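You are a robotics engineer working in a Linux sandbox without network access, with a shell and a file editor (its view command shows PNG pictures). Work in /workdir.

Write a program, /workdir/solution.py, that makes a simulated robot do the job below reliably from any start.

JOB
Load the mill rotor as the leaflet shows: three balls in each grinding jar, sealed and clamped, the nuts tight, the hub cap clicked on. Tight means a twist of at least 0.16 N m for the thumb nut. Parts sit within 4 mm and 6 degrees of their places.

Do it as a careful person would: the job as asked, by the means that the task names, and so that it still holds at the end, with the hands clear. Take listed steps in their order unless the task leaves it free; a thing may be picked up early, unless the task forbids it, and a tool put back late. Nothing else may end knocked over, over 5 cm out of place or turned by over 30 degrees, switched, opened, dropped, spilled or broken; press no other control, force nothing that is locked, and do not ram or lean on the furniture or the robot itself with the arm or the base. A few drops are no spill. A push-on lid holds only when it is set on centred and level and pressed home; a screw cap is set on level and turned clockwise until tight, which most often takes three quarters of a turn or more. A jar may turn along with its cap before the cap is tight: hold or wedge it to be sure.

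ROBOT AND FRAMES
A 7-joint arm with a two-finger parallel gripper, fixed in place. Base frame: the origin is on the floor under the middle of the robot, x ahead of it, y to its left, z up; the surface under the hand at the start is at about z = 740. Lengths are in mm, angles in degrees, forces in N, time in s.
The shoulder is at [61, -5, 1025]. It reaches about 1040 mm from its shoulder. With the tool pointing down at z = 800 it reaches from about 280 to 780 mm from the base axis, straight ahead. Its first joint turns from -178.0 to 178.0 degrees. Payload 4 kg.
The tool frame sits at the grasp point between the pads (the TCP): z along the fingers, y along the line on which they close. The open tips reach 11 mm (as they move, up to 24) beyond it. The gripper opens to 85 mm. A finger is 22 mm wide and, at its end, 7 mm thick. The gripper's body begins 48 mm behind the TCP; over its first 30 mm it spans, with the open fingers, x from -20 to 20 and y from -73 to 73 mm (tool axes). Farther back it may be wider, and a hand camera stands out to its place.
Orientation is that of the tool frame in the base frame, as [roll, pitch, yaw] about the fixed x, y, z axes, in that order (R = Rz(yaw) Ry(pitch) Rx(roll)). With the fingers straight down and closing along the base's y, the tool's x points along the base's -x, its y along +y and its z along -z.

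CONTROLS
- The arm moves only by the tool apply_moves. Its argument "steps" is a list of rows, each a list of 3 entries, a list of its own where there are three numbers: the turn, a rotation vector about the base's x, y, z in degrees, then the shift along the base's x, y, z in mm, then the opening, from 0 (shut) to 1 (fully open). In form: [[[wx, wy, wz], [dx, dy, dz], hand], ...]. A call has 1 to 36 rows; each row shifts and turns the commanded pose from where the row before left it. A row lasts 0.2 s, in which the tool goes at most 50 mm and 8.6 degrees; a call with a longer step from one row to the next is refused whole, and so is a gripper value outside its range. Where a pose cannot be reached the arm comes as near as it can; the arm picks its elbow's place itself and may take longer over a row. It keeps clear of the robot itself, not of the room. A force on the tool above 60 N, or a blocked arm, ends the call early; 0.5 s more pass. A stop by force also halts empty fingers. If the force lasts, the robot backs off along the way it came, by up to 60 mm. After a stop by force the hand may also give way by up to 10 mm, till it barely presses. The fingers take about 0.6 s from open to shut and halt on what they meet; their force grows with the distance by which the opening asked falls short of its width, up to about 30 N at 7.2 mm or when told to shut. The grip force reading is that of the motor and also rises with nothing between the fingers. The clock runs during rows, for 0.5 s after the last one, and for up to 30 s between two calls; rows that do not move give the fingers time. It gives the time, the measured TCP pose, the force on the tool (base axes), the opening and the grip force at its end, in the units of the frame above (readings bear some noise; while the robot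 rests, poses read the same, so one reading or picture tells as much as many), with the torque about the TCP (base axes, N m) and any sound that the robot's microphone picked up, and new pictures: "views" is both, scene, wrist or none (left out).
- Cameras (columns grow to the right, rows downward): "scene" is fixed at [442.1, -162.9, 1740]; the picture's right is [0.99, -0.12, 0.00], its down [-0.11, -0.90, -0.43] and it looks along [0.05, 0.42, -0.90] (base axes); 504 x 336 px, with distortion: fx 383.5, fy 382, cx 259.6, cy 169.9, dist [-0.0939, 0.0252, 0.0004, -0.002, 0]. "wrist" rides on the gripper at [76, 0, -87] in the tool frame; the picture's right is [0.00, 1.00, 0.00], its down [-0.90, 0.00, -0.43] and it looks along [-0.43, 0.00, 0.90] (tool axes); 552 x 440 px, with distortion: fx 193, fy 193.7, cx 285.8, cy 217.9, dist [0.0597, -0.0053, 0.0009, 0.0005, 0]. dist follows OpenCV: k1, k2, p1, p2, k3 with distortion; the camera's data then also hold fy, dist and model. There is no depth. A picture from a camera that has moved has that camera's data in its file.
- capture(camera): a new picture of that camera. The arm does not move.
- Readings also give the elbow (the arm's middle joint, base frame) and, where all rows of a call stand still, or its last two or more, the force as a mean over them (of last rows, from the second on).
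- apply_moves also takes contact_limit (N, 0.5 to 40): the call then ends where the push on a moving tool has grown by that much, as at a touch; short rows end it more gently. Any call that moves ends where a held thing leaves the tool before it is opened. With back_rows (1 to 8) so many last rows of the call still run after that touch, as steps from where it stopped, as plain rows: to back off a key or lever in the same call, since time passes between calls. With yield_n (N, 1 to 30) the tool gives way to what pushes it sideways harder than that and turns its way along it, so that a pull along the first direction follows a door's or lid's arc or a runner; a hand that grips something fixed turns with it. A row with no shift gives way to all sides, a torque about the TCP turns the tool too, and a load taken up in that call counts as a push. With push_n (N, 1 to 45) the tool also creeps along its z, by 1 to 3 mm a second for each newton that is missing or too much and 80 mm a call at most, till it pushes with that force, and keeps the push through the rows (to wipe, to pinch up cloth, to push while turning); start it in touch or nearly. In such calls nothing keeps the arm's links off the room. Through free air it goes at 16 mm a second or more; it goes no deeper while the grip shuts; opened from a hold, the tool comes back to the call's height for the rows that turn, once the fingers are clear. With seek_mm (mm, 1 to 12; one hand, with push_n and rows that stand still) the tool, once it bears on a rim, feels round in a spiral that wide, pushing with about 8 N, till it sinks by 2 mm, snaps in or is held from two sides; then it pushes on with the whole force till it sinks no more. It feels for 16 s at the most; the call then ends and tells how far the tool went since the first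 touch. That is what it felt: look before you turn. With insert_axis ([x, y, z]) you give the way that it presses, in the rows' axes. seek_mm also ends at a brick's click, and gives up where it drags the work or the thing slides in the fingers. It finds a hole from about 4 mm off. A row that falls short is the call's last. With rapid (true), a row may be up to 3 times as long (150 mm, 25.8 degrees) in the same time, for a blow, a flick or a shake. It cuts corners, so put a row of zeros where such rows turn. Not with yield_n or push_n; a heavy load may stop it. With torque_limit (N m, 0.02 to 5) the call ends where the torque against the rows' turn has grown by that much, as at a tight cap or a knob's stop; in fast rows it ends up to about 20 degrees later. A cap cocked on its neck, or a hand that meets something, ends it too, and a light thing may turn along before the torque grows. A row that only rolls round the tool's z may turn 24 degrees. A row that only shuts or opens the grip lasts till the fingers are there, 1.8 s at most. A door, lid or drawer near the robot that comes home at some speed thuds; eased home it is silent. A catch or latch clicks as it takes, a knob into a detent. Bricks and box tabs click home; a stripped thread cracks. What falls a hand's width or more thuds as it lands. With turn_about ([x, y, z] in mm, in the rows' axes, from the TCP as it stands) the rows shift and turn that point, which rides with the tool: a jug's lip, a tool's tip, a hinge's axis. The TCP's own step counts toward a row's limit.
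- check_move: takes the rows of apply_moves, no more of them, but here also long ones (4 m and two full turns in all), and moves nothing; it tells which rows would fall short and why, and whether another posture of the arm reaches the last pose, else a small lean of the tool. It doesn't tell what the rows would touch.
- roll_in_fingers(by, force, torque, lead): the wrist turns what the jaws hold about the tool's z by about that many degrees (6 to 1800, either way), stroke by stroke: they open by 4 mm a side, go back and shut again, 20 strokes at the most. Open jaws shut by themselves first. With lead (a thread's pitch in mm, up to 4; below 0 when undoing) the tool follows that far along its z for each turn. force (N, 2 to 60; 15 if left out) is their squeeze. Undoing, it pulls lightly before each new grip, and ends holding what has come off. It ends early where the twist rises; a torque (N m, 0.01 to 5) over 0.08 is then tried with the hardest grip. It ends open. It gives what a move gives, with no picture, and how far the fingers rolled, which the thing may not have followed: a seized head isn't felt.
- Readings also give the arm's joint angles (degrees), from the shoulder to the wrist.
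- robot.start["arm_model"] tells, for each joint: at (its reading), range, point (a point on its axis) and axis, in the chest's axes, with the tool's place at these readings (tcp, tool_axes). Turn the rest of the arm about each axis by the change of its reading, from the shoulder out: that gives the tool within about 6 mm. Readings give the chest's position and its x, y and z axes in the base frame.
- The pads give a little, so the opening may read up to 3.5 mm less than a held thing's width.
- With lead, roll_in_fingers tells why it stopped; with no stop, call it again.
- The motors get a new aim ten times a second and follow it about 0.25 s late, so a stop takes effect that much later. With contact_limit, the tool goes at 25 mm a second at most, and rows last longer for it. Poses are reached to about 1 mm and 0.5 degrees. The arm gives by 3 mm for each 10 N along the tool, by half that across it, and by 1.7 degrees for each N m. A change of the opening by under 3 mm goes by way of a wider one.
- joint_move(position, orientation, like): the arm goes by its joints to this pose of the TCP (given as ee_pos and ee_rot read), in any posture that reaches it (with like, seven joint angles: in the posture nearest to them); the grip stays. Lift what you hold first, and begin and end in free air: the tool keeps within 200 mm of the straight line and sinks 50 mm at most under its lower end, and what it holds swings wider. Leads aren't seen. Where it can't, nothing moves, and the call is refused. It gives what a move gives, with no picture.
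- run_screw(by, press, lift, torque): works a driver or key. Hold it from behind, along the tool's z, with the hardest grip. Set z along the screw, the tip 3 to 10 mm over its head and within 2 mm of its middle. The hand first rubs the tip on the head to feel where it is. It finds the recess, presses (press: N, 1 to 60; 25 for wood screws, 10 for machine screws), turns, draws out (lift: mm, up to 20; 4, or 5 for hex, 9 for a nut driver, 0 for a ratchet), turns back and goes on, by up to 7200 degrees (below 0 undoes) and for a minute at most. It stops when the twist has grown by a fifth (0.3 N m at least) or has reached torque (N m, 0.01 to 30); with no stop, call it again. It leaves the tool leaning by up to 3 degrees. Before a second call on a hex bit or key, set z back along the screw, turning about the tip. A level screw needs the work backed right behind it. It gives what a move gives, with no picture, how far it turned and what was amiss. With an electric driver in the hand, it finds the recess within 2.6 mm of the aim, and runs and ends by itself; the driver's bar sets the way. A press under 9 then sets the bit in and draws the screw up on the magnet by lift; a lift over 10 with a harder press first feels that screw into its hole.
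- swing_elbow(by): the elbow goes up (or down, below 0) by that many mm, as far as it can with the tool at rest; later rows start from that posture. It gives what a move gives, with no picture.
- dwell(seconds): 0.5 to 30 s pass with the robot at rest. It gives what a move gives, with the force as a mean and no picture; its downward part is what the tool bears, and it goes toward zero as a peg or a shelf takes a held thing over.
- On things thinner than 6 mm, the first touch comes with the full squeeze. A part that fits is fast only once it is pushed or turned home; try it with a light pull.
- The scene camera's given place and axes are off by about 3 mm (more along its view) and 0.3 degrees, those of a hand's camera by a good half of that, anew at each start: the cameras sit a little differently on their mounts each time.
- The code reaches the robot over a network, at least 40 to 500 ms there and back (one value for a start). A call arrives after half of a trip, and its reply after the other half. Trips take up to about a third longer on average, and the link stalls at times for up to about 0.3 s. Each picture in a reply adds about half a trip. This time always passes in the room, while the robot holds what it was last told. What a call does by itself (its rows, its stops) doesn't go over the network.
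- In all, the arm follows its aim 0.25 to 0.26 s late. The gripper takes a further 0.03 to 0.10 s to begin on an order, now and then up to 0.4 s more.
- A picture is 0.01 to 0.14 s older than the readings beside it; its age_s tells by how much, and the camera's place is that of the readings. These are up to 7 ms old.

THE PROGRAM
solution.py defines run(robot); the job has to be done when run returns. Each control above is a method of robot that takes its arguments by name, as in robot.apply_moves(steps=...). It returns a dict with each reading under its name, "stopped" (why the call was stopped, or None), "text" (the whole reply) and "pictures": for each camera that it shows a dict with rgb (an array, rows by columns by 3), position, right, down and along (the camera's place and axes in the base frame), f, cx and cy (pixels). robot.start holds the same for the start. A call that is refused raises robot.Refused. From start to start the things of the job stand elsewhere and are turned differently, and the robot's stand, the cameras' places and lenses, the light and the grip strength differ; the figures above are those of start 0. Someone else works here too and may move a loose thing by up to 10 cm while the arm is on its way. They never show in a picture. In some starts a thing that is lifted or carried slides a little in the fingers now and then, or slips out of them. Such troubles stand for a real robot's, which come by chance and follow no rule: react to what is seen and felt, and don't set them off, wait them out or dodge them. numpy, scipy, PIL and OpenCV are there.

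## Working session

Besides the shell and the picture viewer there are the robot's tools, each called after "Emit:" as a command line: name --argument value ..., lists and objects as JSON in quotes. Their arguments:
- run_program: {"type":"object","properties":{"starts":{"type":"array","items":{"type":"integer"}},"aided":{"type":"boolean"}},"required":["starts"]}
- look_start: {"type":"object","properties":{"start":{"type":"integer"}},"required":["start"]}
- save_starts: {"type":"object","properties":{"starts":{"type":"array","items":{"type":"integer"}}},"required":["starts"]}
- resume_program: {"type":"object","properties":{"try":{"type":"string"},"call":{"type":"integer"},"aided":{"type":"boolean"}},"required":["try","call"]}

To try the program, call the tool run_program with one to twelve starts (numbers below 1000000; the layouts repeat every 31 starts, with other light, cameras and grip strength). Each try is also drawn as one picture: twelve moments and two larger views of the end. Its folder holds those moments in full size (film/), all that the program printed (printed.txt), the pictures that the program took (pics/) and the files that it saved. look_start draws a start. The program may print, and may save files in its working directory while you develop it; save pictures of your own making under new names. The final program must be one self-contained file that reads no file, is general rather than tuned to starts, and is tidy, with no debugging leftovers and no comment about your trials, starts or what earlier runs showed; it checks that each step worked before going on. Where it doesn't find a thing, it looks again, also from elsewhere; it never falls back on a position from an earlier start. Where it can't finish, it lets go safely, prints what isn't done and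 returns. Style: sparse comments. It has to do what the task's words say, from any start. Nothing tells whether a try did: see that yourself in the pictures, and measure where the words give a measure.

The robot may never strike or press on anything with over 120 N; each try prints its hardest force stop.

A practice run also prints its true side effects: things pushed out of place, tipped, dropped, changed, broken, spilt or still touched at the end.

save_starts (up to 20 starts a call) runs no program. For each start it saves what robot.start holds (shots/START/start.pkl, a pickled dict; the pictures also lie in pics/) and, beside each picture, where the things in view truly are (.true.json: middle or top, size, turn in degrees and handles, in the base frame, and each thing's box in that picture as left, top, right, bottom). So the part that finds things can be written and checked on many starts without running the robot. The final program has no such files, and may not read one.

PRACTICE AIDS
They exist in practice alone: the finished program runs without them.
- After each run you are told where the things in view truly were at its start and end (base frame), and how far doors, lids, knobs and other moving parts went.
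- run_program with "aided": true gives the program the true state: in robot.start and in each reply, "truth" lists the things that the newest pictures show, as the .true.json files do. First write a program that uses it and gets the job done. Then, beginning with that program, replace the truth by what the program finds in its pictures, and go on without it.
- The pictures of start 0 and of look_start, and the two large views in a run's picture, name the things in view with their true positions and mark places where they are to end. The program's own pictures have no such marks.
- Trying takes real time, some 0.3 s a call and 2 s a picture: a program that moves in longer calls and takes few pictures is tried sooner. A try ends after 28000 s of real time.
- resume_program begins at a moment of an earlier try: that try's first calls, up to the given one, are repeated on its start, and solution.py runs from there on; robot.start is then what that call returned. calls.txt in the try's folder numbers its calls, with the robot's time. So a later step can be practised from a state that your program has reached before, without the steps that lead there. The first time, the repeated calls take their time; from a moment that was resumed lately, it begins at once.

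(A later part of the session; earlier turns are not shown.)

```bash
cd /workdir/dev; cat src/b_view.py src/c_find.py
```

```text
# ---------------------------------------------------------------- pictures

def sample(image, uv):
    flat = uv.reshape(-1, 2).astype(np.float32)
    padded = np.vstack([flat, np.zeros((-len(flat) % 1024, 2), np.float32)]).reshape(-1, 1024, 2)
    out = cv2.remap(image, padded, None, cv2.INTER_LINEAR, borderMode=cv2.BORDER_CONSTANT)
    return out.reshape(-1, *image.shape[2:])[:len(flat)].reshape(*uv.shape[:-1], *image.shape[2:])


def ramp(x, zero, one):
    return np.clip((x - zero) / (one - zero), 0, 1).astype(np.float32)


TINTS = {
    'table': lambda warm, rosy, light: ramp(warm, .2, .12) * ramp(warm, -.35, -.25),
    'grey': lambda warm, rosy, light: (ramp(warm, .08, .18) * ramp(warm, .65, .5) * ramp(rosy - warm / 2, -.13, -.07)
                                       * ramp(light, -.5, -.3) * ramp(light, .85, .7)),
    'pale': lambda warm, rosy, light: ramp(warm, .1, .18) * ramp(warm, .55, .42) * ramp(light, -.15, .1),
    'white': lambda warm, rosy, light: ramp(warm, .1, .18) * ramp(warm, .7, .55) * ramp(light, .25, .45),
    'dark': lambda warm, rosy, light: ramp(warm, .1, .2) * ramp(warm, .6, .5) * ramp(light, .05, -.25),
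    'yellow': lambda warm, rosy, light: ramp(warm - rosy, .45, .65),
    'brass': lambda warm, rosy, light: np.maximum(ramp(warm - rosy, .45, .65), .5 * ramp(light, .52, .62)),
    'red': lambda warm, rosy, light: ramp(rosy, .35, .55) * ramp(warm - rosy, .6, .45),
    'blue': lambda warm, rosy, light: ramp(warm, -.2, -.35),
}


class View:
    """A picture and its camera. The hand's camera is placed by the arm's readings and its mount."""

    def __init__(self, picture, tcp=None, axes=None, gap=None, mount=None):
        self.picture, self.tcp, self.tool = picture, tcp, axes
        self.rgb = cv2.GaussianBlur(picture['rgb'].astype(np.float32), (0, 0), .6)
        self.free = np.zeros(self.rgb.shape[:2], np.float32)
        self.free[3:-3, 3:-3] = 1
        if mount is None:
            self.eye = np.array(picture['position'], float)
            self.axes = np.array([picture['right'], picture['down'], picture['along']], float).T
        else:
            self.set_mount(mount)
            self.mask_hand(gap)

    def balance(self, table=None):
        """Expresses the colours against the table's, of which the logarithm is given."""
        log = np.log(self.rgb + 6) - (np.zeros(3) if table is None else table).astype(np.float32)
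        warm, rosy, light = log[..., 0] - log[..., 2], log[..., 0] - log[..., 1], log[..., 1]
        on_table = (abs(warm) < .1) & (self.free > 0)
        if on_table.sum() > 2000:
            light = light - np.median(light[on_table])
        if table is not None:
            warm = np.where(light > .4, np.maximum(warm, .3 * ramp(light, .4, .55)), warm)
        self.colours = np.dstack([warm, rosy, light, self.free])
        return self

    def tint(self, name, points):
        """How much the points show a tint, and how good the view of them is."""
        *colour, free = np.moveaxis(sample(self.colours, self.project(points)), -1, 0)
        back = self.eye - points
        square = (back ** 2).sum(-1)
        steep = back[..., 2] ** 2 / square
        return TINTS[name](*colour), (free > .99) * (steep > .25) * steep ** 2 * 1e5 / square

    def set_mount(self, mount):
        self.eye, self.axes = self.tcp + self.tool @ mount[:3], self.tool @ rot(mount[3:])

    def mask_hand(self, gap):
        for x0, x1, y0, y1, z0, z1 in hand_boxes(gap):
            if z1 > -60:
                corners = np.array([(x, y, z) for x in (x0, x1) for y in (y0, y1) for z in (max(z0, -85), z1)])
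                self.hide(self.tcp + corners @ self.tool.T)

    def hide(self, points):
        """Leaves out the part of the picture that these points enclose."""
        border = cv2.convexHull(np.round(self.project(points, fold=True)).astype(np.int32))
        cv2.fillConvexPoly(self.free, border, 0.)
        cv2.polylines(self.free, [border], True, 0., 4)

    def project(self, points, fold=False):
        q = (points - self.eye) @ self.axes
        depth = np.maximum(q[..., 2], 1e-3)
        x, y = q[..., 0] / depth, q[..., 1] / depth
        r = np.minimum(x * x + y * y, 5.)
        pic = self.picture
        k1, k2, p1, p2, k3 = pic.get('dist', (0,) * 5)
        g = 1 + r * (k1 + r * (k2 + r * k3))
        u = pic['f'] * (x * g + 2 * p1 * x * y + p2 * (r + 2 * x * x)) + pic['cx']
        v = pic.get('fy', pic['f']) * (y * g + p1 * (r + 2 * y * y) + 2 * p2 * x * y) + pic['cy']
        uv = np.stack([u, v], -1)
        return uv if fold else np.where((r < 5)[..., None], uv, -99.)

    def sees(self, points):
        return sample(self.free, self.project(points)) > .99

    def normals(self, outline):
        uv = self.project(outline[..., :3])
        t = self.project(outline[..., :3] + .1 * outline[..., 3:6]) - uv
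        t /= np.linalg.norm(t, axis=-1, keepdims=True) + 1e-9
        back = self.eye - outline[..., :3]
        facing = back[..., 0] * outline[..., 4] - back[..., 1] * outline[..., 3]
        seen = (sample(self.free, uv) > .99) & (facing * outline[..., 6] >= 0)
        return uv, np.stack([t[..., 1], -t[..., 0]], -1), seen

    def edge_strength(self, outlines):
        """For each of several outlines, how well edges run along it."""
        uv, normal, seen = self.normals(outlines)
        across, along = (np.linalg.norm(sample(self.rgb, uv + .6 * d) - sample(self.rgb, uv - .6 * d), axis=-1)
                         for d in (normal, normal[..., ::-1] * [1, -1]))
        return (seen * np.maximum(across - along, 0) / (across + 10)).sum(-1) / np.maximum(seen.sum(-1), 12)

    def edges(self, outline, window):
        """The strongest edge within so many pixels across each point of an outline."""
        uv, normal, seen = self.normals(outline)
        steps = np.arange(-window - .75, window + .76, .25)
        profile = sample(self.rgb, uv[:, None] + steps[None, :, None] * normal[:, None])
        slope = np.linalg.norm(profile[:, 4:] - profile[:, :-4], axis=2)
        best = slope.argmax(1)
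        k, rows = np.clip(best, 1, slope.shape[1] - 2), np.arange(len(uv))
        a, b, c = slope[rows, k - 1], slope[rows, k], slope[rows, k + 1]
        shift = steps[k + 2] + .25 * np.clip((a - c) / (2 * (a - 2 * b + c) - 1e-9), -1, 1)
        return uv + shift[:, None] * normal, normal, seen & (k == best) & (b > 7), seen


def fit_edges(views, outline_of, guess, spread, windows=(3, 2, 1.5, 1, 1)):
    """Fits outline_of(x, view) to the edges; gives x and the share of the outline that lies on one."""
    x = guess = np.array(guess, float)
    prior = np.array(spread, float) ** -2.

    def misses(x, found):
        return np.concatenate([((v.project(outline_of(x, v)[:, :3]) - uv) * normal).sum(1)[good]
                               for v, (uv, normal, good, _) in zip(views, found)])

    for window in windows:
        found = [v.edges(outline_of(x, v), window) for v in views]
        miss = misses(x, found)
        jacobian = np.stack([(misses(x + d, found) - miss) / .01 for d in .01 * np.eye(len(x))], 1)
        step = 0 * x
        for scale in np.geomspace(window, .25, 8):
            weighted = jacobian.T * 2 / (1 + ((miss + jacobian @ step) / scale) ** 2)
            step = -np.linalg.solve(weighted @ jacobian + np.diag(prior), weighted @ miss + prior * (x - guess))
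        x = x + step
    seen = sum(f[3].sum() for f in found)
    return x, (abs(misses(x, found)) < .6).sum() / max(seen, 12)


# ---------------------------------------------------------------- finding things

class Grid:
    """A square of level cells."""

    def __init__(self, centre, half, cell):
        self.origin, self.cell = np.array(centre[:2]) - half, cell
        steps = np.arange(0, 2 * half + 1e-6, cell)
        self.xy = np.stack(np.meshgrid(*(o + steps for o in self.origin), indexing='ij'), -1)

    def points(self, height):
        return np.dstack([self.xy, np.full(self.xy.shape[:2], TABLE + height)])

    def read(self, image, points):
        index = np.clip(np.round((points[..., :2] - self.origin) / self.cell).astype(int), 0, len(image) - 1)
        return image[index[..., 0], index[..., 1]]

    def window(self, centre, half):
        low, high = (np.maximum((centre[:2] + d - self.origin) / self.cell, 0).astype(int) for d in (-half, half))
        return slice(low[0], high[0]), slice(low[1], high[1])

    def disc(self, radius):
        return cv2.getStructuringElement(cv2.MORPH_ELLIPSE, (2 * round(radius / self.cell) + 1,) * 2)

    def mosaic(self, views, tint, height):
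        """A tint on a level plane, as the views' weighted mean, and the weight."""
        shares, weights = np.array([v.tint(tint, self.points(height)) for v in views]).swapaxes(0, 1)
        return (shares * weights).sum(0) / (weights.sum(0) + 1e-6), weights.sum(0)

    def open_table(self, views, height):
        """Cells through which some view shows the bare table."""
        found = [v.tint('table', self.points(height)) for v in views]
        return np.any([(share > .6) & (weight > 0) for share, weight in found], 0)

    def band_mean(self, image, shape, inner, outer):
        reach = round((outer + (BAR_HALF if shape.kind is BAR else 0)) / self.cell) + 1
        distance = shape.distance(Grid((0, 0), reach * self.cell, self.cell).xy)
        kernel = np.clip(np.minimum(distance - inner + self.cell * (inner == 0), outer - distance)
                         / self.cell + .5, 0, 1)
        return cv2.filter2D(image.astype(np.float32), -1, kernel / kernel.sum())

    def peaks(self, score, least, spacing, most):
        tops = np.argwhere((score >= cv2.dilate(score, self.disc(spacing))) & (score > least))
        return sorted(map(tuple, tops), key=lambda i: -score[i])[:most]


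def level_shifts(reach, step):
    return Grid((0, 0), reach, step).points(-TABLE).reshape(-1, 3)


def best_shift(views, outline, shifts):
    """The shift that lays an outline best on the edges in the views."""
    outlines = outline + np.pad(shifts, ((0, 0), (0, 4)))[:, None]
    return shifts[np.sum([v.edge_strength(outlines) for v in views], 0).argmax()]


def fit_upright(part, views, reach=0, spread=(3, 3, .01)):
    """Fits a part that stands upright to the edges in the views; gives the share that fits."""
    def outline_of(x, view):
        return placed(part.kind.outline, x[:3], rot(UP * x[3]))

    x = np.array([*part.foot, part.yaw])
    for windows in ((3, 2), (1.5, 1.2, 1, 1)) if part.kind is BAR else ((2, 1.5, 1.2, 1, 1),):
        if reach:
            x[:3] += best_shift(views, outline_of(x, None), level_shifts(reach, .8))
        x, share = fit_edges(views, outline_of, x, [*spread, 5 if part.kind is BAR else .01], windows)
    part.foot, part.yaw = x[:3], x[3]
    return share


def ball_likeness(view, centres):
    """A ball is a grey disc with a glint in it and something else all round it."""
    rays = view.eye - centres
    rays /= np.linalg.norm(rays, axis=1, keepdims=True)
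    side = np.cross(rays, view.axes[:, 0])
    side /= np.linalg.norm(side, axis=1, keepdims=True)
    frames = np.stack([side, np.cross(rays, side), rays], 1)
    rings = np.stack([circle(r, 0, count=16)[:, :3] for r in (1, 2.5, 4, 6, 11)])
    colours = sample(view.colours, view.project(centres[:, None, None] + rings @ frames[:, None]))
    core, body, around = colours[:, :3], colours[:, 3], colours[:, 4]
    glint = ramp(core[..., 2].max((1, 2)) - body[..., 2].max(1), .04, .28)
    grey = TINTS['grey'](*np.moveaxis(body[..., :3], -1, 0)).mean(1)
    contrast = ramp(np.linalg.norm((body - around) * [1, 0, .6, 0], axis=-1), .05, .16).mean(1)
    return glint * grey ** 2 * contrast


def find_balls(views, grid, rest, allowed):
    """Balls that rest at a height, the likeliest first."""
    def likeness(centres):
        weights = np.sqrt([view.tint('grey', centres)[1] for view in views])
        total = np.zeros(len(centres))
        for view, weight in zip(views, weights):
            if weight.any():
                total[weight > 0] += weight[weight > 0] * ball_likeness(view, centres[weight > 0])
        return total / (weights.sum(0) + .15)

    height, found = rest + BALL.radius, []
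    cells = allowed & (grid.mosaic(views, 'grey', height)[0] + grid.mosaic(views, 'white', height)[0] > .4)
    score = np.zeros(cells.shape, np.float32)
    if cells.any():
        score[cells] = likeness(grid.points(height)[cells])
    for i in grid.peaks(score, .06, BALL.radius, 20):
        centres = Grid(grid.xy[i], 3, .5).points(height).reshape(-1, 3)
        fine = likeness(centres)
        found.append(Part(BALL, centres[fine >= .8 * fine.max()].mean(0) - BALL.radius * UP, 0, fine.max()))
    return distinct(found)


def balls_in(view, jar):
    """Seen from above, each ball in a jar is a bright spot with a dark ring all round it."""
    grid = Grid(jar.foot, 14, .5)
    centres = grid.points(jar.foot[2] - TABLE + 11)[:, :, None]
    core, ring = (sample(view.colours, view.project(centres + circle(r, 0)[:, :3]))[..., 2] for r in (1, 5.5))
    spots = (core.mean(-1) - ring.max(-1)) * (jar.distance(grid.xy) < 13.5)
    log('spots', [round(float(spots[i]), 2) for i in grid.peaks(spots, .02, 10, 5)])  #DBG
    return len(grid.peaks(spots, .22, 10, 3))


def find_parts(views, grid, kind, rest, allowed=True, reach=0):
    """Parts of a kind that stand upright at a height, the likeliest first."""
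    if kind is BALL:
        return find_balls(views, grid, rest, allowed)
    mosaics = {key: grid.mosaic(views, key[0], rest + key[1]) for key in {look[:2] for look in kind.looks}}
    yaws = np.arange(0, 180, 6.) if kind is BAR else [0.]
    scores = np.ones((len(yaws), *grid.xy.shape[:2]), np.float32)
    for score, yaw in zip(scores, yaws):
        shape = Part(kind, (0, 0, 0), yaw)
        for tint, height, inner, outer, wanted in kind.looks:
            share, weight = mosaics[tint, height]
            seen = grid.band_mean(weight > 0, shape, inner, outer)
            mean = grid.band_mean(share, shape, inner, outer) / np.maximum(seen, .4)
            score *= (mean if wanted else 1 - mean) * (seen > .3)
    best, found = scores.max(0) * allowed, []
    for i in grid.peaks(best, .15, kind.radius, 4 * kind.count + 6):
        part = Part(kind, at_height(grid.xy[i], rest), yaws[scores[:, i[0], i[1]].argmax()])
        weights = [v.tint('table', (part.foot + UP * kind.height)[None])[1][0] for v in views]
        good = [views[k] for k in np.argsort(weights)[-4:] if weights[k] > .1 * max(weights)]
        if good:
            share = fit_upright(part, good, reach)
            part.score = share * math.sqrt(best[i])
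            part.dbg = (round(share, 2), round(float(best[i]), 2), len(good))  #DBG
            found.append(part)
    return distinct(found)


def distinct(parts):
    kept = []
    for part in sorted(parts, key=lambda p: -p.score):
        if all(p.distance(part.foot) > .7 * (p.kind.radius + part.kind.radius) for p in kept):
            kept.append(part)
    return kept


def spot_rotor(views):
    """The middle of the largest yellow disc, roughly, or None."""
    grid = Grid(SHOULDER + [450, 0, 0], 700, 5)
    yellow = np.max([share * (weight > 0) for share, weight in
                     (v.tint('yellow', grid.points(DISC_TOP)) for v in views)], 0)
    shape = Part(NUT, (0, 0, 0))
    score = grid.band_mean(yellow, shape, 0, ROTOR_RADIUS) - grid.band_mean(yellow, shape, 110, 130)
    tops = grid.peaks(score, .2, ROTOR_RADIUS, 1)
    return at_height(grid.xy[tops[0]], 0) if tops else None


def table_colour(views, centre):
    """The logarithm of the table's colour: the bluer half of what surrounds the rotor."""
    points = np.vstack([circle(r, 0)[:, :3] for r in range(125, 230, 5)]) + centre
    log = np.log(np.vstack([sample(v.rgb, v.project(points))[v.sees(points)] for v in views]) + 6)
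    blue = log[:, 2] - log[:, 0]
    return np.median(log[blue > np.median(blue)], 0)


def rotor_yaw(views, centre):
    """The direction in which the two sockets break the disc's yellow."""
    band = np.vstack([circle(29.5, 36, x) for x in (-STATION, STATION)])[:, :3]
    yaws = np.arange(0, 180, 1.)
    points = np.array([band @ rot(UP * yaw).T + centre for yaw in yaws])
    shares, weights = np.array([v.tint('yellow', points) for v in views]).swapaxes(0, 1)
    yellow = (shares * weights).sum((0, 2)) / (weights.sum((0, 2)) + 1e-6)
    return yaws[ndimage.gaussian_filter1d(yellow, 2, mode='wrap').argmin()]


def find_leaflet(views, centre):
    """The direction from the rotor square to the leaflet's foot, and that foot's distance."""
    grid = Grid(centre, 360, 2)
    table, white = grid.mosaic(views, 'table', 0)[0], grid.mosaic(views, 'white', 0)[0]
    best = (-1, 0, 0)
    depths = np.arange(104, 260, 2.)
    for angle in azimuth(centre) + np.arange(-110, 110, 1.):
        line = centre + depths[:, None, None] * way(angle) + np.linspace(-180, 180, 60)[:, None] * way(angle + 90)
        step = 3 * way(angle)
        score = (grid.read(table, line - step) * grid.read(white, line + step) * grid.read(white, line + 12 * step))
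        best = max(best, (score.mean(1).max(), angle, depths[score.mean(1).argmax()]))
    return best[1:] if best[0] > .15 else None


def hull(mask):
    filled = np.zeros(mask.shape, np.uint8)
    cv2.fillConvexPoly(filled, cv2.convexHull(cv2.findNonZero(mask.astype(np.uint8))), 1)
    return filled > 0


def opened(mask, disc):
    return cv2.morphologyEx(mask.astype(np.uint8), cv2.MORPH_OPEN, disc) > 0


class Bench:
    """What a set of views shows: the loose parts, and the heights of all that stands around them."""

    def __init__(self, views, centre, leaflet, wanted, doubted):
        grid = self.grid = Grid(centre, 520, 2)
        direction, foot = leaflet
        depth, across = ((grid.xy - centre[:2]) @ way(direction + a)[:2] for a in (0, -90))
        from_rotor = np.linalg.norm(grid.xy - centre[:2], axis=-1)
        bare = grid.open_table(views, 0)
        labels = ndimage.label(opened(bare, grid.disc(6)))[0]
        table = self.table = hull(labels == np.bincount(labels[labels > 0]).argmax())

        # The leaflets lean back from one line; a column is open where the table goes on behind it.
        columns = np.round(across / grid.cell).astype(int)
        columns -= columns.min()
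        strip = (depth > foot + 8) & (depth < foot + 36)
        shut = np.bincount(columns[strip], ~bare[strip], columns.max() + 1) >= np.bincount(
            columns[strip], None, columns.max() + 1) * .6
        shut[:columns[table].min() + 8] = False
        behind = ndimage.binary_opening(shut, iterations=15, border_value=1)[columns] & (depth > foot - 2)
        self.heights = np.where(behind, np.minimum((depth - foot + 4) * math.sqrt(3), 275), 0).astype(np.float32)

        covered = table & ~bare & ~behind & (from_rotor > ROTOR_RADIUS + 4)
        white = grid.mosaic(views, 'white', TRAY_TOP)[0] + grid.mosaic(views, 'red', HOLDER_TOP)[0]
        labels = ndimage.label(opened(ndimage.binary_fill_holes(covered), grid.disc(8)))[0]
        self.trays = np.zeros_like(table)
        for label in np.flatnonzero(np.bincount(labels.ravel()) * grid.cell ** 2 > 5500)[1:]:
            if white[labels == label].mean() > .45:
                box = cv2.boxPoints(cv2.minAreaRect(cv2.findNonZero((labels == label).astype(np.uint8))))
                self.trays |= cv2.fillConvexPoly(0 * table.astype(np.uint8), np.round(box).astype(np.int32), 1) > 0

        near = (cv2.dilate(table.astype(np.uint8), grid.disc(6)) > 0) & ~behind & (from_rotor > ROTOR_RADIUS)
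        on_tray, off_tray = (cv2.dilate(m.astype(np.uint8), grid.disc(2)) > 0 for m in (self.trays, ~self.trays))
        self.parts = []
        for kind in KINDS:
            rests = [(0, near & off_tray), (HOLDER_TOP if kind is RING else TRAY_TOP, on_tray)]
            found = [p for rest, where in rests for p in find_parts(views, grid, kind, rest, where)]
            for part in found:
                part.score *= .6 ** sum(p.kind is kind and apart(p.foot, part.foot) < 12 for p in doubted)
            found = distinct(found)
            self.dbg = {**getattr(self, 'dbg', {}), kind.name: found}  #DBG
            self.parts += [p for p in found if p.score > .2 and p in distinct(self.parts + [p])][:wanted[kind.name]]

        for part in self.parts:
            covered &= part.distance(grid.xy) > part.kind.radius + 5
        covered = opened(covered & ~on_tray, grid.disc(4))
        for height in range(8, 57, 8):
            self.heights[covered] = np.maximum(self.heights[covered], height)
            covered &= ~grid.open_table(views, height)
        self.heights[self.trays] = np.maximum(self.heights[self.trays], TRAY_TOP)
```

```bash
cd /workdir/dev; cat src/d_arm.py src/e_plan.py
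```

```text
# ---------------------------------------------------------------- the arm

class Trouble(Exception):
    """A step did not work."""


class Lost(Trouble):
    """Something is not where it was thought to be."""


class Arm:
    def __init__(self, robot):
        self.robot, self.table, self.sounds, self.owed = robot, None, [], np.zeros((2, 3))
        self.read(robot.start)
        self.opening = self.gap
        self.aim = self.measured(azimuth(self.tcp) + robot.start['joint angles'][6])
        picture = robot.start['pictures']['wrist']
        camera = np.array([picture['right'], picture['down'], picture['along']]).T
        self.mount = np.r_[(picture['position'] - self.tcp) @ self.axes,
                           Rotation.from_matrix(self.axes.T @ camera).as_rotvec(degrees=True)]

    def read(self, reply):
        self.reply, self.tcp, self.gap = reply, np.array(reply['ee_pos'], float), reply['finger_gap']
        self.sounds += re.findall(r'[a-z]+', str(reply.get('heard') or ''))
        self.force, self.torque = np.array(reply['ft_force']), np.array(reply['ft_torque'])
        self.axes = Rotation.from_euler('xyz', reply['ee_rot'], degrees=True).as_matrix()

    def measured(self, near):
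        heading = math.degrees(math.atan2(self.axes[0, 1], -self.axes[1, 1]))
        return Pose(self.tcp, near + wrap(heading - near), math.degrees(math.asin(self.axes[2, 0])))

    def row(self, shift=(0, 0, 0), turn=np.eye(3)):
        """Rows count in tenths, so what one of them rounds off goes into the next."""
        wish = np.array([Rotation.from_matrix(turn).as_rotvec(degrees=True), shift]) + self.owed
        self.owed = wish - wish.round(1)
        return [*wish.round(1).tolist(), float(np.clip(self.opening / FULL_GAP, 0, 1))]

    def send(self, rows, views='none', **limits):
        """Runs rows of any number; tells why they were stopped, if they were."""
        for i in range(0, len(rows), 36):
            try:
                self.read(self.robot.apply_moves(steps=rows[i:i + 36], views=views if i + 36 >= len(rows) else 'none',
                                                 **limits))
            except self.robot.Refused as refusal:
                self.aim = self.measured(self.aim.heading)
                raise Trouble(f'a move was refused: {refusal}')
            log_call(self, len(rows[i:i + 36]), limits)  #DBG
            if self.reply['stopped']:
                break
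        return self.reply['stopped']

    def follow(self, poses, pace=45., swing=8.4, still=0, views='none', **limits):
        """Goes through poses; tells whether one of the limits ended the move."""
        path = [self.aim]
        for goal in poses:
            start = path[-1]
            turn = math.hypot(goal.heading - start.heading, goal.tilt - start.tilt)
            count = math.ceil(max(np.linalg.norm(goal.tcp - start.tcp) / pace, turn / swing) - 1e-6)
            path += [start.towards(goal, (i + 1) / count) for i in range(count)]
        legs = list(zip(path, path[1:]))
        rows = [self.row(b.tcp - a.tcp, b.axes @ a.axes.T) for a, b in legs]
        rows += [self.row()] * (still if views == 'none' else 2)
        stopped = self.send(rows or [self.row()], views, **limits)
        self.aim = path[-1]
        if stopped and legs:
            self.aim = min((a.towards(b, share) for a, b in legs for share in np.linspace(0, 1, 21)),
                           key=lambda p: np.linalg.norm(p.tcp - self.tcp) + 30 * np.linalg.norm(p.axes - self.axes))
        if stopped and (not limits or 'left the tool' in stopped):
            self.aim = self.measured(self.aim.heading)
            raise Trouble(stopped)
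        return bool(stopped)

    def home_in(self, steps, tolerance):
        """Sinks in steps, each of which works off the miss so far; joints that keep moving don't stick."""
        for step in steps:
            miss = (self.aim.tcp - self.tcp) * [1, 1, 0]
            turn = self.aim.heading - self.measured(self.aim.heading).heading
            turn *= abs(turn) > .7
            if np.linalg.norm(miss) < tolerance and not turn:
                return
            self.aim = self.aim.shifted(-UP * step)
            if (np.linalg.norm(miss) > 12 or abs(turn) > 6
                    or self.send([self.row(.9 * miss - UP * step, rot(UP * turn))])):
                self.aim = self.measured(self.aim.heading)
                raise Trouble('the hand does not get to its aim')

    def lower(self, level, force, pace=1.5):
        """Goes straight down to a level; tells whether it met something."""
        return self.follow([self.aim.at_level(level)], pace, contact_limit=force)

    def set_opening(self, opening, still=1):
        self.opening = opening
        self.follow([], still=still)

    def view(self):
        """The hand camera's picture that came with the last move."""
        view = View(self.reply['pictures']['wrist'], self.tcp, self.axes, self.gap, self.mount)
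        return view.balance(self.table)


# ---------------------------------------------------------------- planning

@lru_cache(256)
def hand_points(gap, shut=None):
    """Points on the hand's surface, in its own frame."""
    points = []
    for box in hand_boxes(gap, shut):
        spacing = 5 if box[5] > -40 else 10
        ticks = [np.linspace(a, b, math.ceil((b - a) / spacing) + 1) for a, b in zip(box[::2], box[1::2])]
        block = np.stack(np.meshgrid(*ticks, indexing='ij'), -1)
        inside = np.zeros(block.shape[:3], bool)
        inside[1:-1, 1:-1, :-1] = True
        points.append(block[~inside])
    return np.vstack(points)


class Grasp(namedtuple('Grasp', 'width low spare tilt along skew')):
    """Fingers round an upright part: their lowest corner is low above its foot, along from its middle.
    A bar that is taken askew swings into line as they close."""

    def pose(self, foot, heading):
        axes, lean = Pose(foot, heading, self.tilt).axes, math.sin(math.radians(self.tilt))
        tip = foot + self.along * way(heading - self.skew) + UP * (self.low + (11 - 9 * lean) * lean)
        return Pose(tip + 9 * lean * axes[:, 0] - tip_depth(self.width) * axes[:, 2], heading, self.tilt)

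    def points(self):
        """All that needs room, in the hand's frame."""
        points = hand_points(self.width + self.spare, self.width)
        for skew in np.linspace(0, self.skew, 4)[:3 if self.skew else 0]:
            pose = self._replace(skew=skew).pose(0 * UP, skew)
            points = np.vstack([points, (Part(BAR, 6 * UP, 90).shell() - pose.tcp) @ pose.axes])
        return points


class Obstacles:
    """A map of heights, widened by several margins."""
    MARGINS = {12: 0., 8: .4, 6: 1., 4: 2.5, 2: 6., 0: 15.}

    def __init__(self, grid, heights):
        self.grid = grid
        self.maps = {m: cv2.dilate(heights, grid.disc(m)) for m in self.MARGINS}

    def risk(self, pose, points):
        """A cost that grows as the hand comes near to things, and is infinite where it touches."""
        world = pose.tcp + points @ pose.axes.T
        heights = world[:, 2] - TABLE
        slack = (heights - heights.min()) / 3
        for margin, cost in self.MARGINS.items():
            if (heights - np.minimum(slack, margin) > self.grid.read(self.maps[margin], world)).all():
                return cost
        return math.inf

    def clear_level(self, pose, points):
        """The lowest level of the TCP at which the points pass over everything."""
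        world = pose.tcp + points @ pose.axes.T
        return pose.tcp[2] + (TABLE + self.grid.read(self.maps[12], world) - world[:, 2]).max()

    def above(self, pose, points, rise):
        return pose.at_level(max(pose.tcp[2] + rise, self.clear_level(pose, points) + 10)).within_reach()

    def route(self, start, goal, points):
        """Up, across and down again, no higher than need be."""
        turn = math.hypot(goal.heading - start.heading, goal.tilt - start.tilt)
        count = math.ceil(max(apart(start.tcp, goal.tcp) / 10, turn / 5, 1))
        level, across = max(start.tcp[2], goal.tcp[2]), []
        for _ in range(3):
            across = [start.towards(goal, i / count).at_level(level).within_reach() for i in range(count + 1)]
            level = max(level, *(self.clear_level(p, points) + (20 if count > 8 else 10) for p in across))
        return [p.at_level(level) for p in across[:-1:8] + across[-1:]] + [goal]


Plan = namedtuple('Plan', 'cost part goal grasp pick put')


def grasps_of(kind, rough):
    """Ways to hold a kind of part, each with its cost, the cheapest first. Rough ones only serve to fetch it."""
    found = []
    for (rank, (width, low)), tilt, along, skew, (spare, cost) in product(
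            enumerate(kind.grips), range(0, 65 if rough else 41, 8), (0, -15, 15, -30, 30, -45) if kind is BAR else (0,),
            range(-30, 31, 10) if kind is BAR and rough else (0,), ((14, 0), (8, 2))):
        lean, slope, slant = math.sin(math.radians(tilt)), math.tan(math.radians(tilt)), math.radians(abs(skew))
        spare += round(width / math.cos(slant) - width + (22 + 10 * slope) * math.tan(slant))
        if low + (11 - 9 * lean) * lean < kind.height - 2.5:
            found.append((cost + 2 * rank + tilt / 12 + (tilt / 25) ** 2 + abs(along) / 8 + abs(skew) / 5,
                          Grasp(width, low, spare, tilt, along, skew)))
    return sorted(found)


def headings_for(part, skew=0):
    """Headings from which the fingers fit round a part, each with its cost."""
    middle = azimuth(part.foot)
    if part.kind is BAR:
        return [(0., middle + wrap(part.yaw + side + skew - middle)) for side in (90, -90)]
    return [(0., middle + turn) for turn in np.arange(-140, 141, 10.)]


def best_pose(part, grasp, obstacles, headings, wish):
    """The cheapest way to bring a grasp to a part, as cost and pose."""
    best = (math.inf, None)
    for cost, heading in sorted((c + abs(h - wish) / 70, h) for c, h in headings):
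        pose = grasp.pose(part.foot, heading)
        if cost < best[0] and pose.reachable(4) and pose.shifted(40 * UP).reachable():
            best = min(best, (cost + obstacles.risk(pose, grasp.points()), pose), key=lambda b: b[0])
    return best


def turning_range(grasp, foot):
    """The headings between which a grasp can turn a nut."""
    middle = azimuth(foot)
    span = 0
    while span < MOST_ROLL - 6 and all(grasp.pose(foot, middle + side * (span + 6)).reachable(6) for side in (-1, 1)):
        span += 6
    return middle - span, middle + span


def plan_move(part, around, goal, beside, heading, rough=False):
    """The cheapest plan to bring a part to a goal; without any, the cost is infinite."""
    best = Plan(math.inf, part, goal, None, None, None)
    for cost, grasp in grasps_of(part.kind, rough):
        if cost >= best.cost:
            break
        goal_headings = headings_for(goal)
        if part.kind is NUT and not rough:
            last, first = turning_range(grasp, goal.foot)
            goal_headings = [(600 / (first - last), first)] if first - last > 60 else []
        pick_cost, pick = best_pose(part, grasp, around, headings_for(part, grasp.skew), heading)
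        if cost + pick_cost < best.cost:
            put_cost, put = best_pose(goal, grasp._replace(skew=0), beside, goal_headings, pick.heading)
            best = min(best, Plan(cost + pick_cost + put_cost, part, goal, grasp, pick, put), key=lambda p: p.cost)
    return best
```

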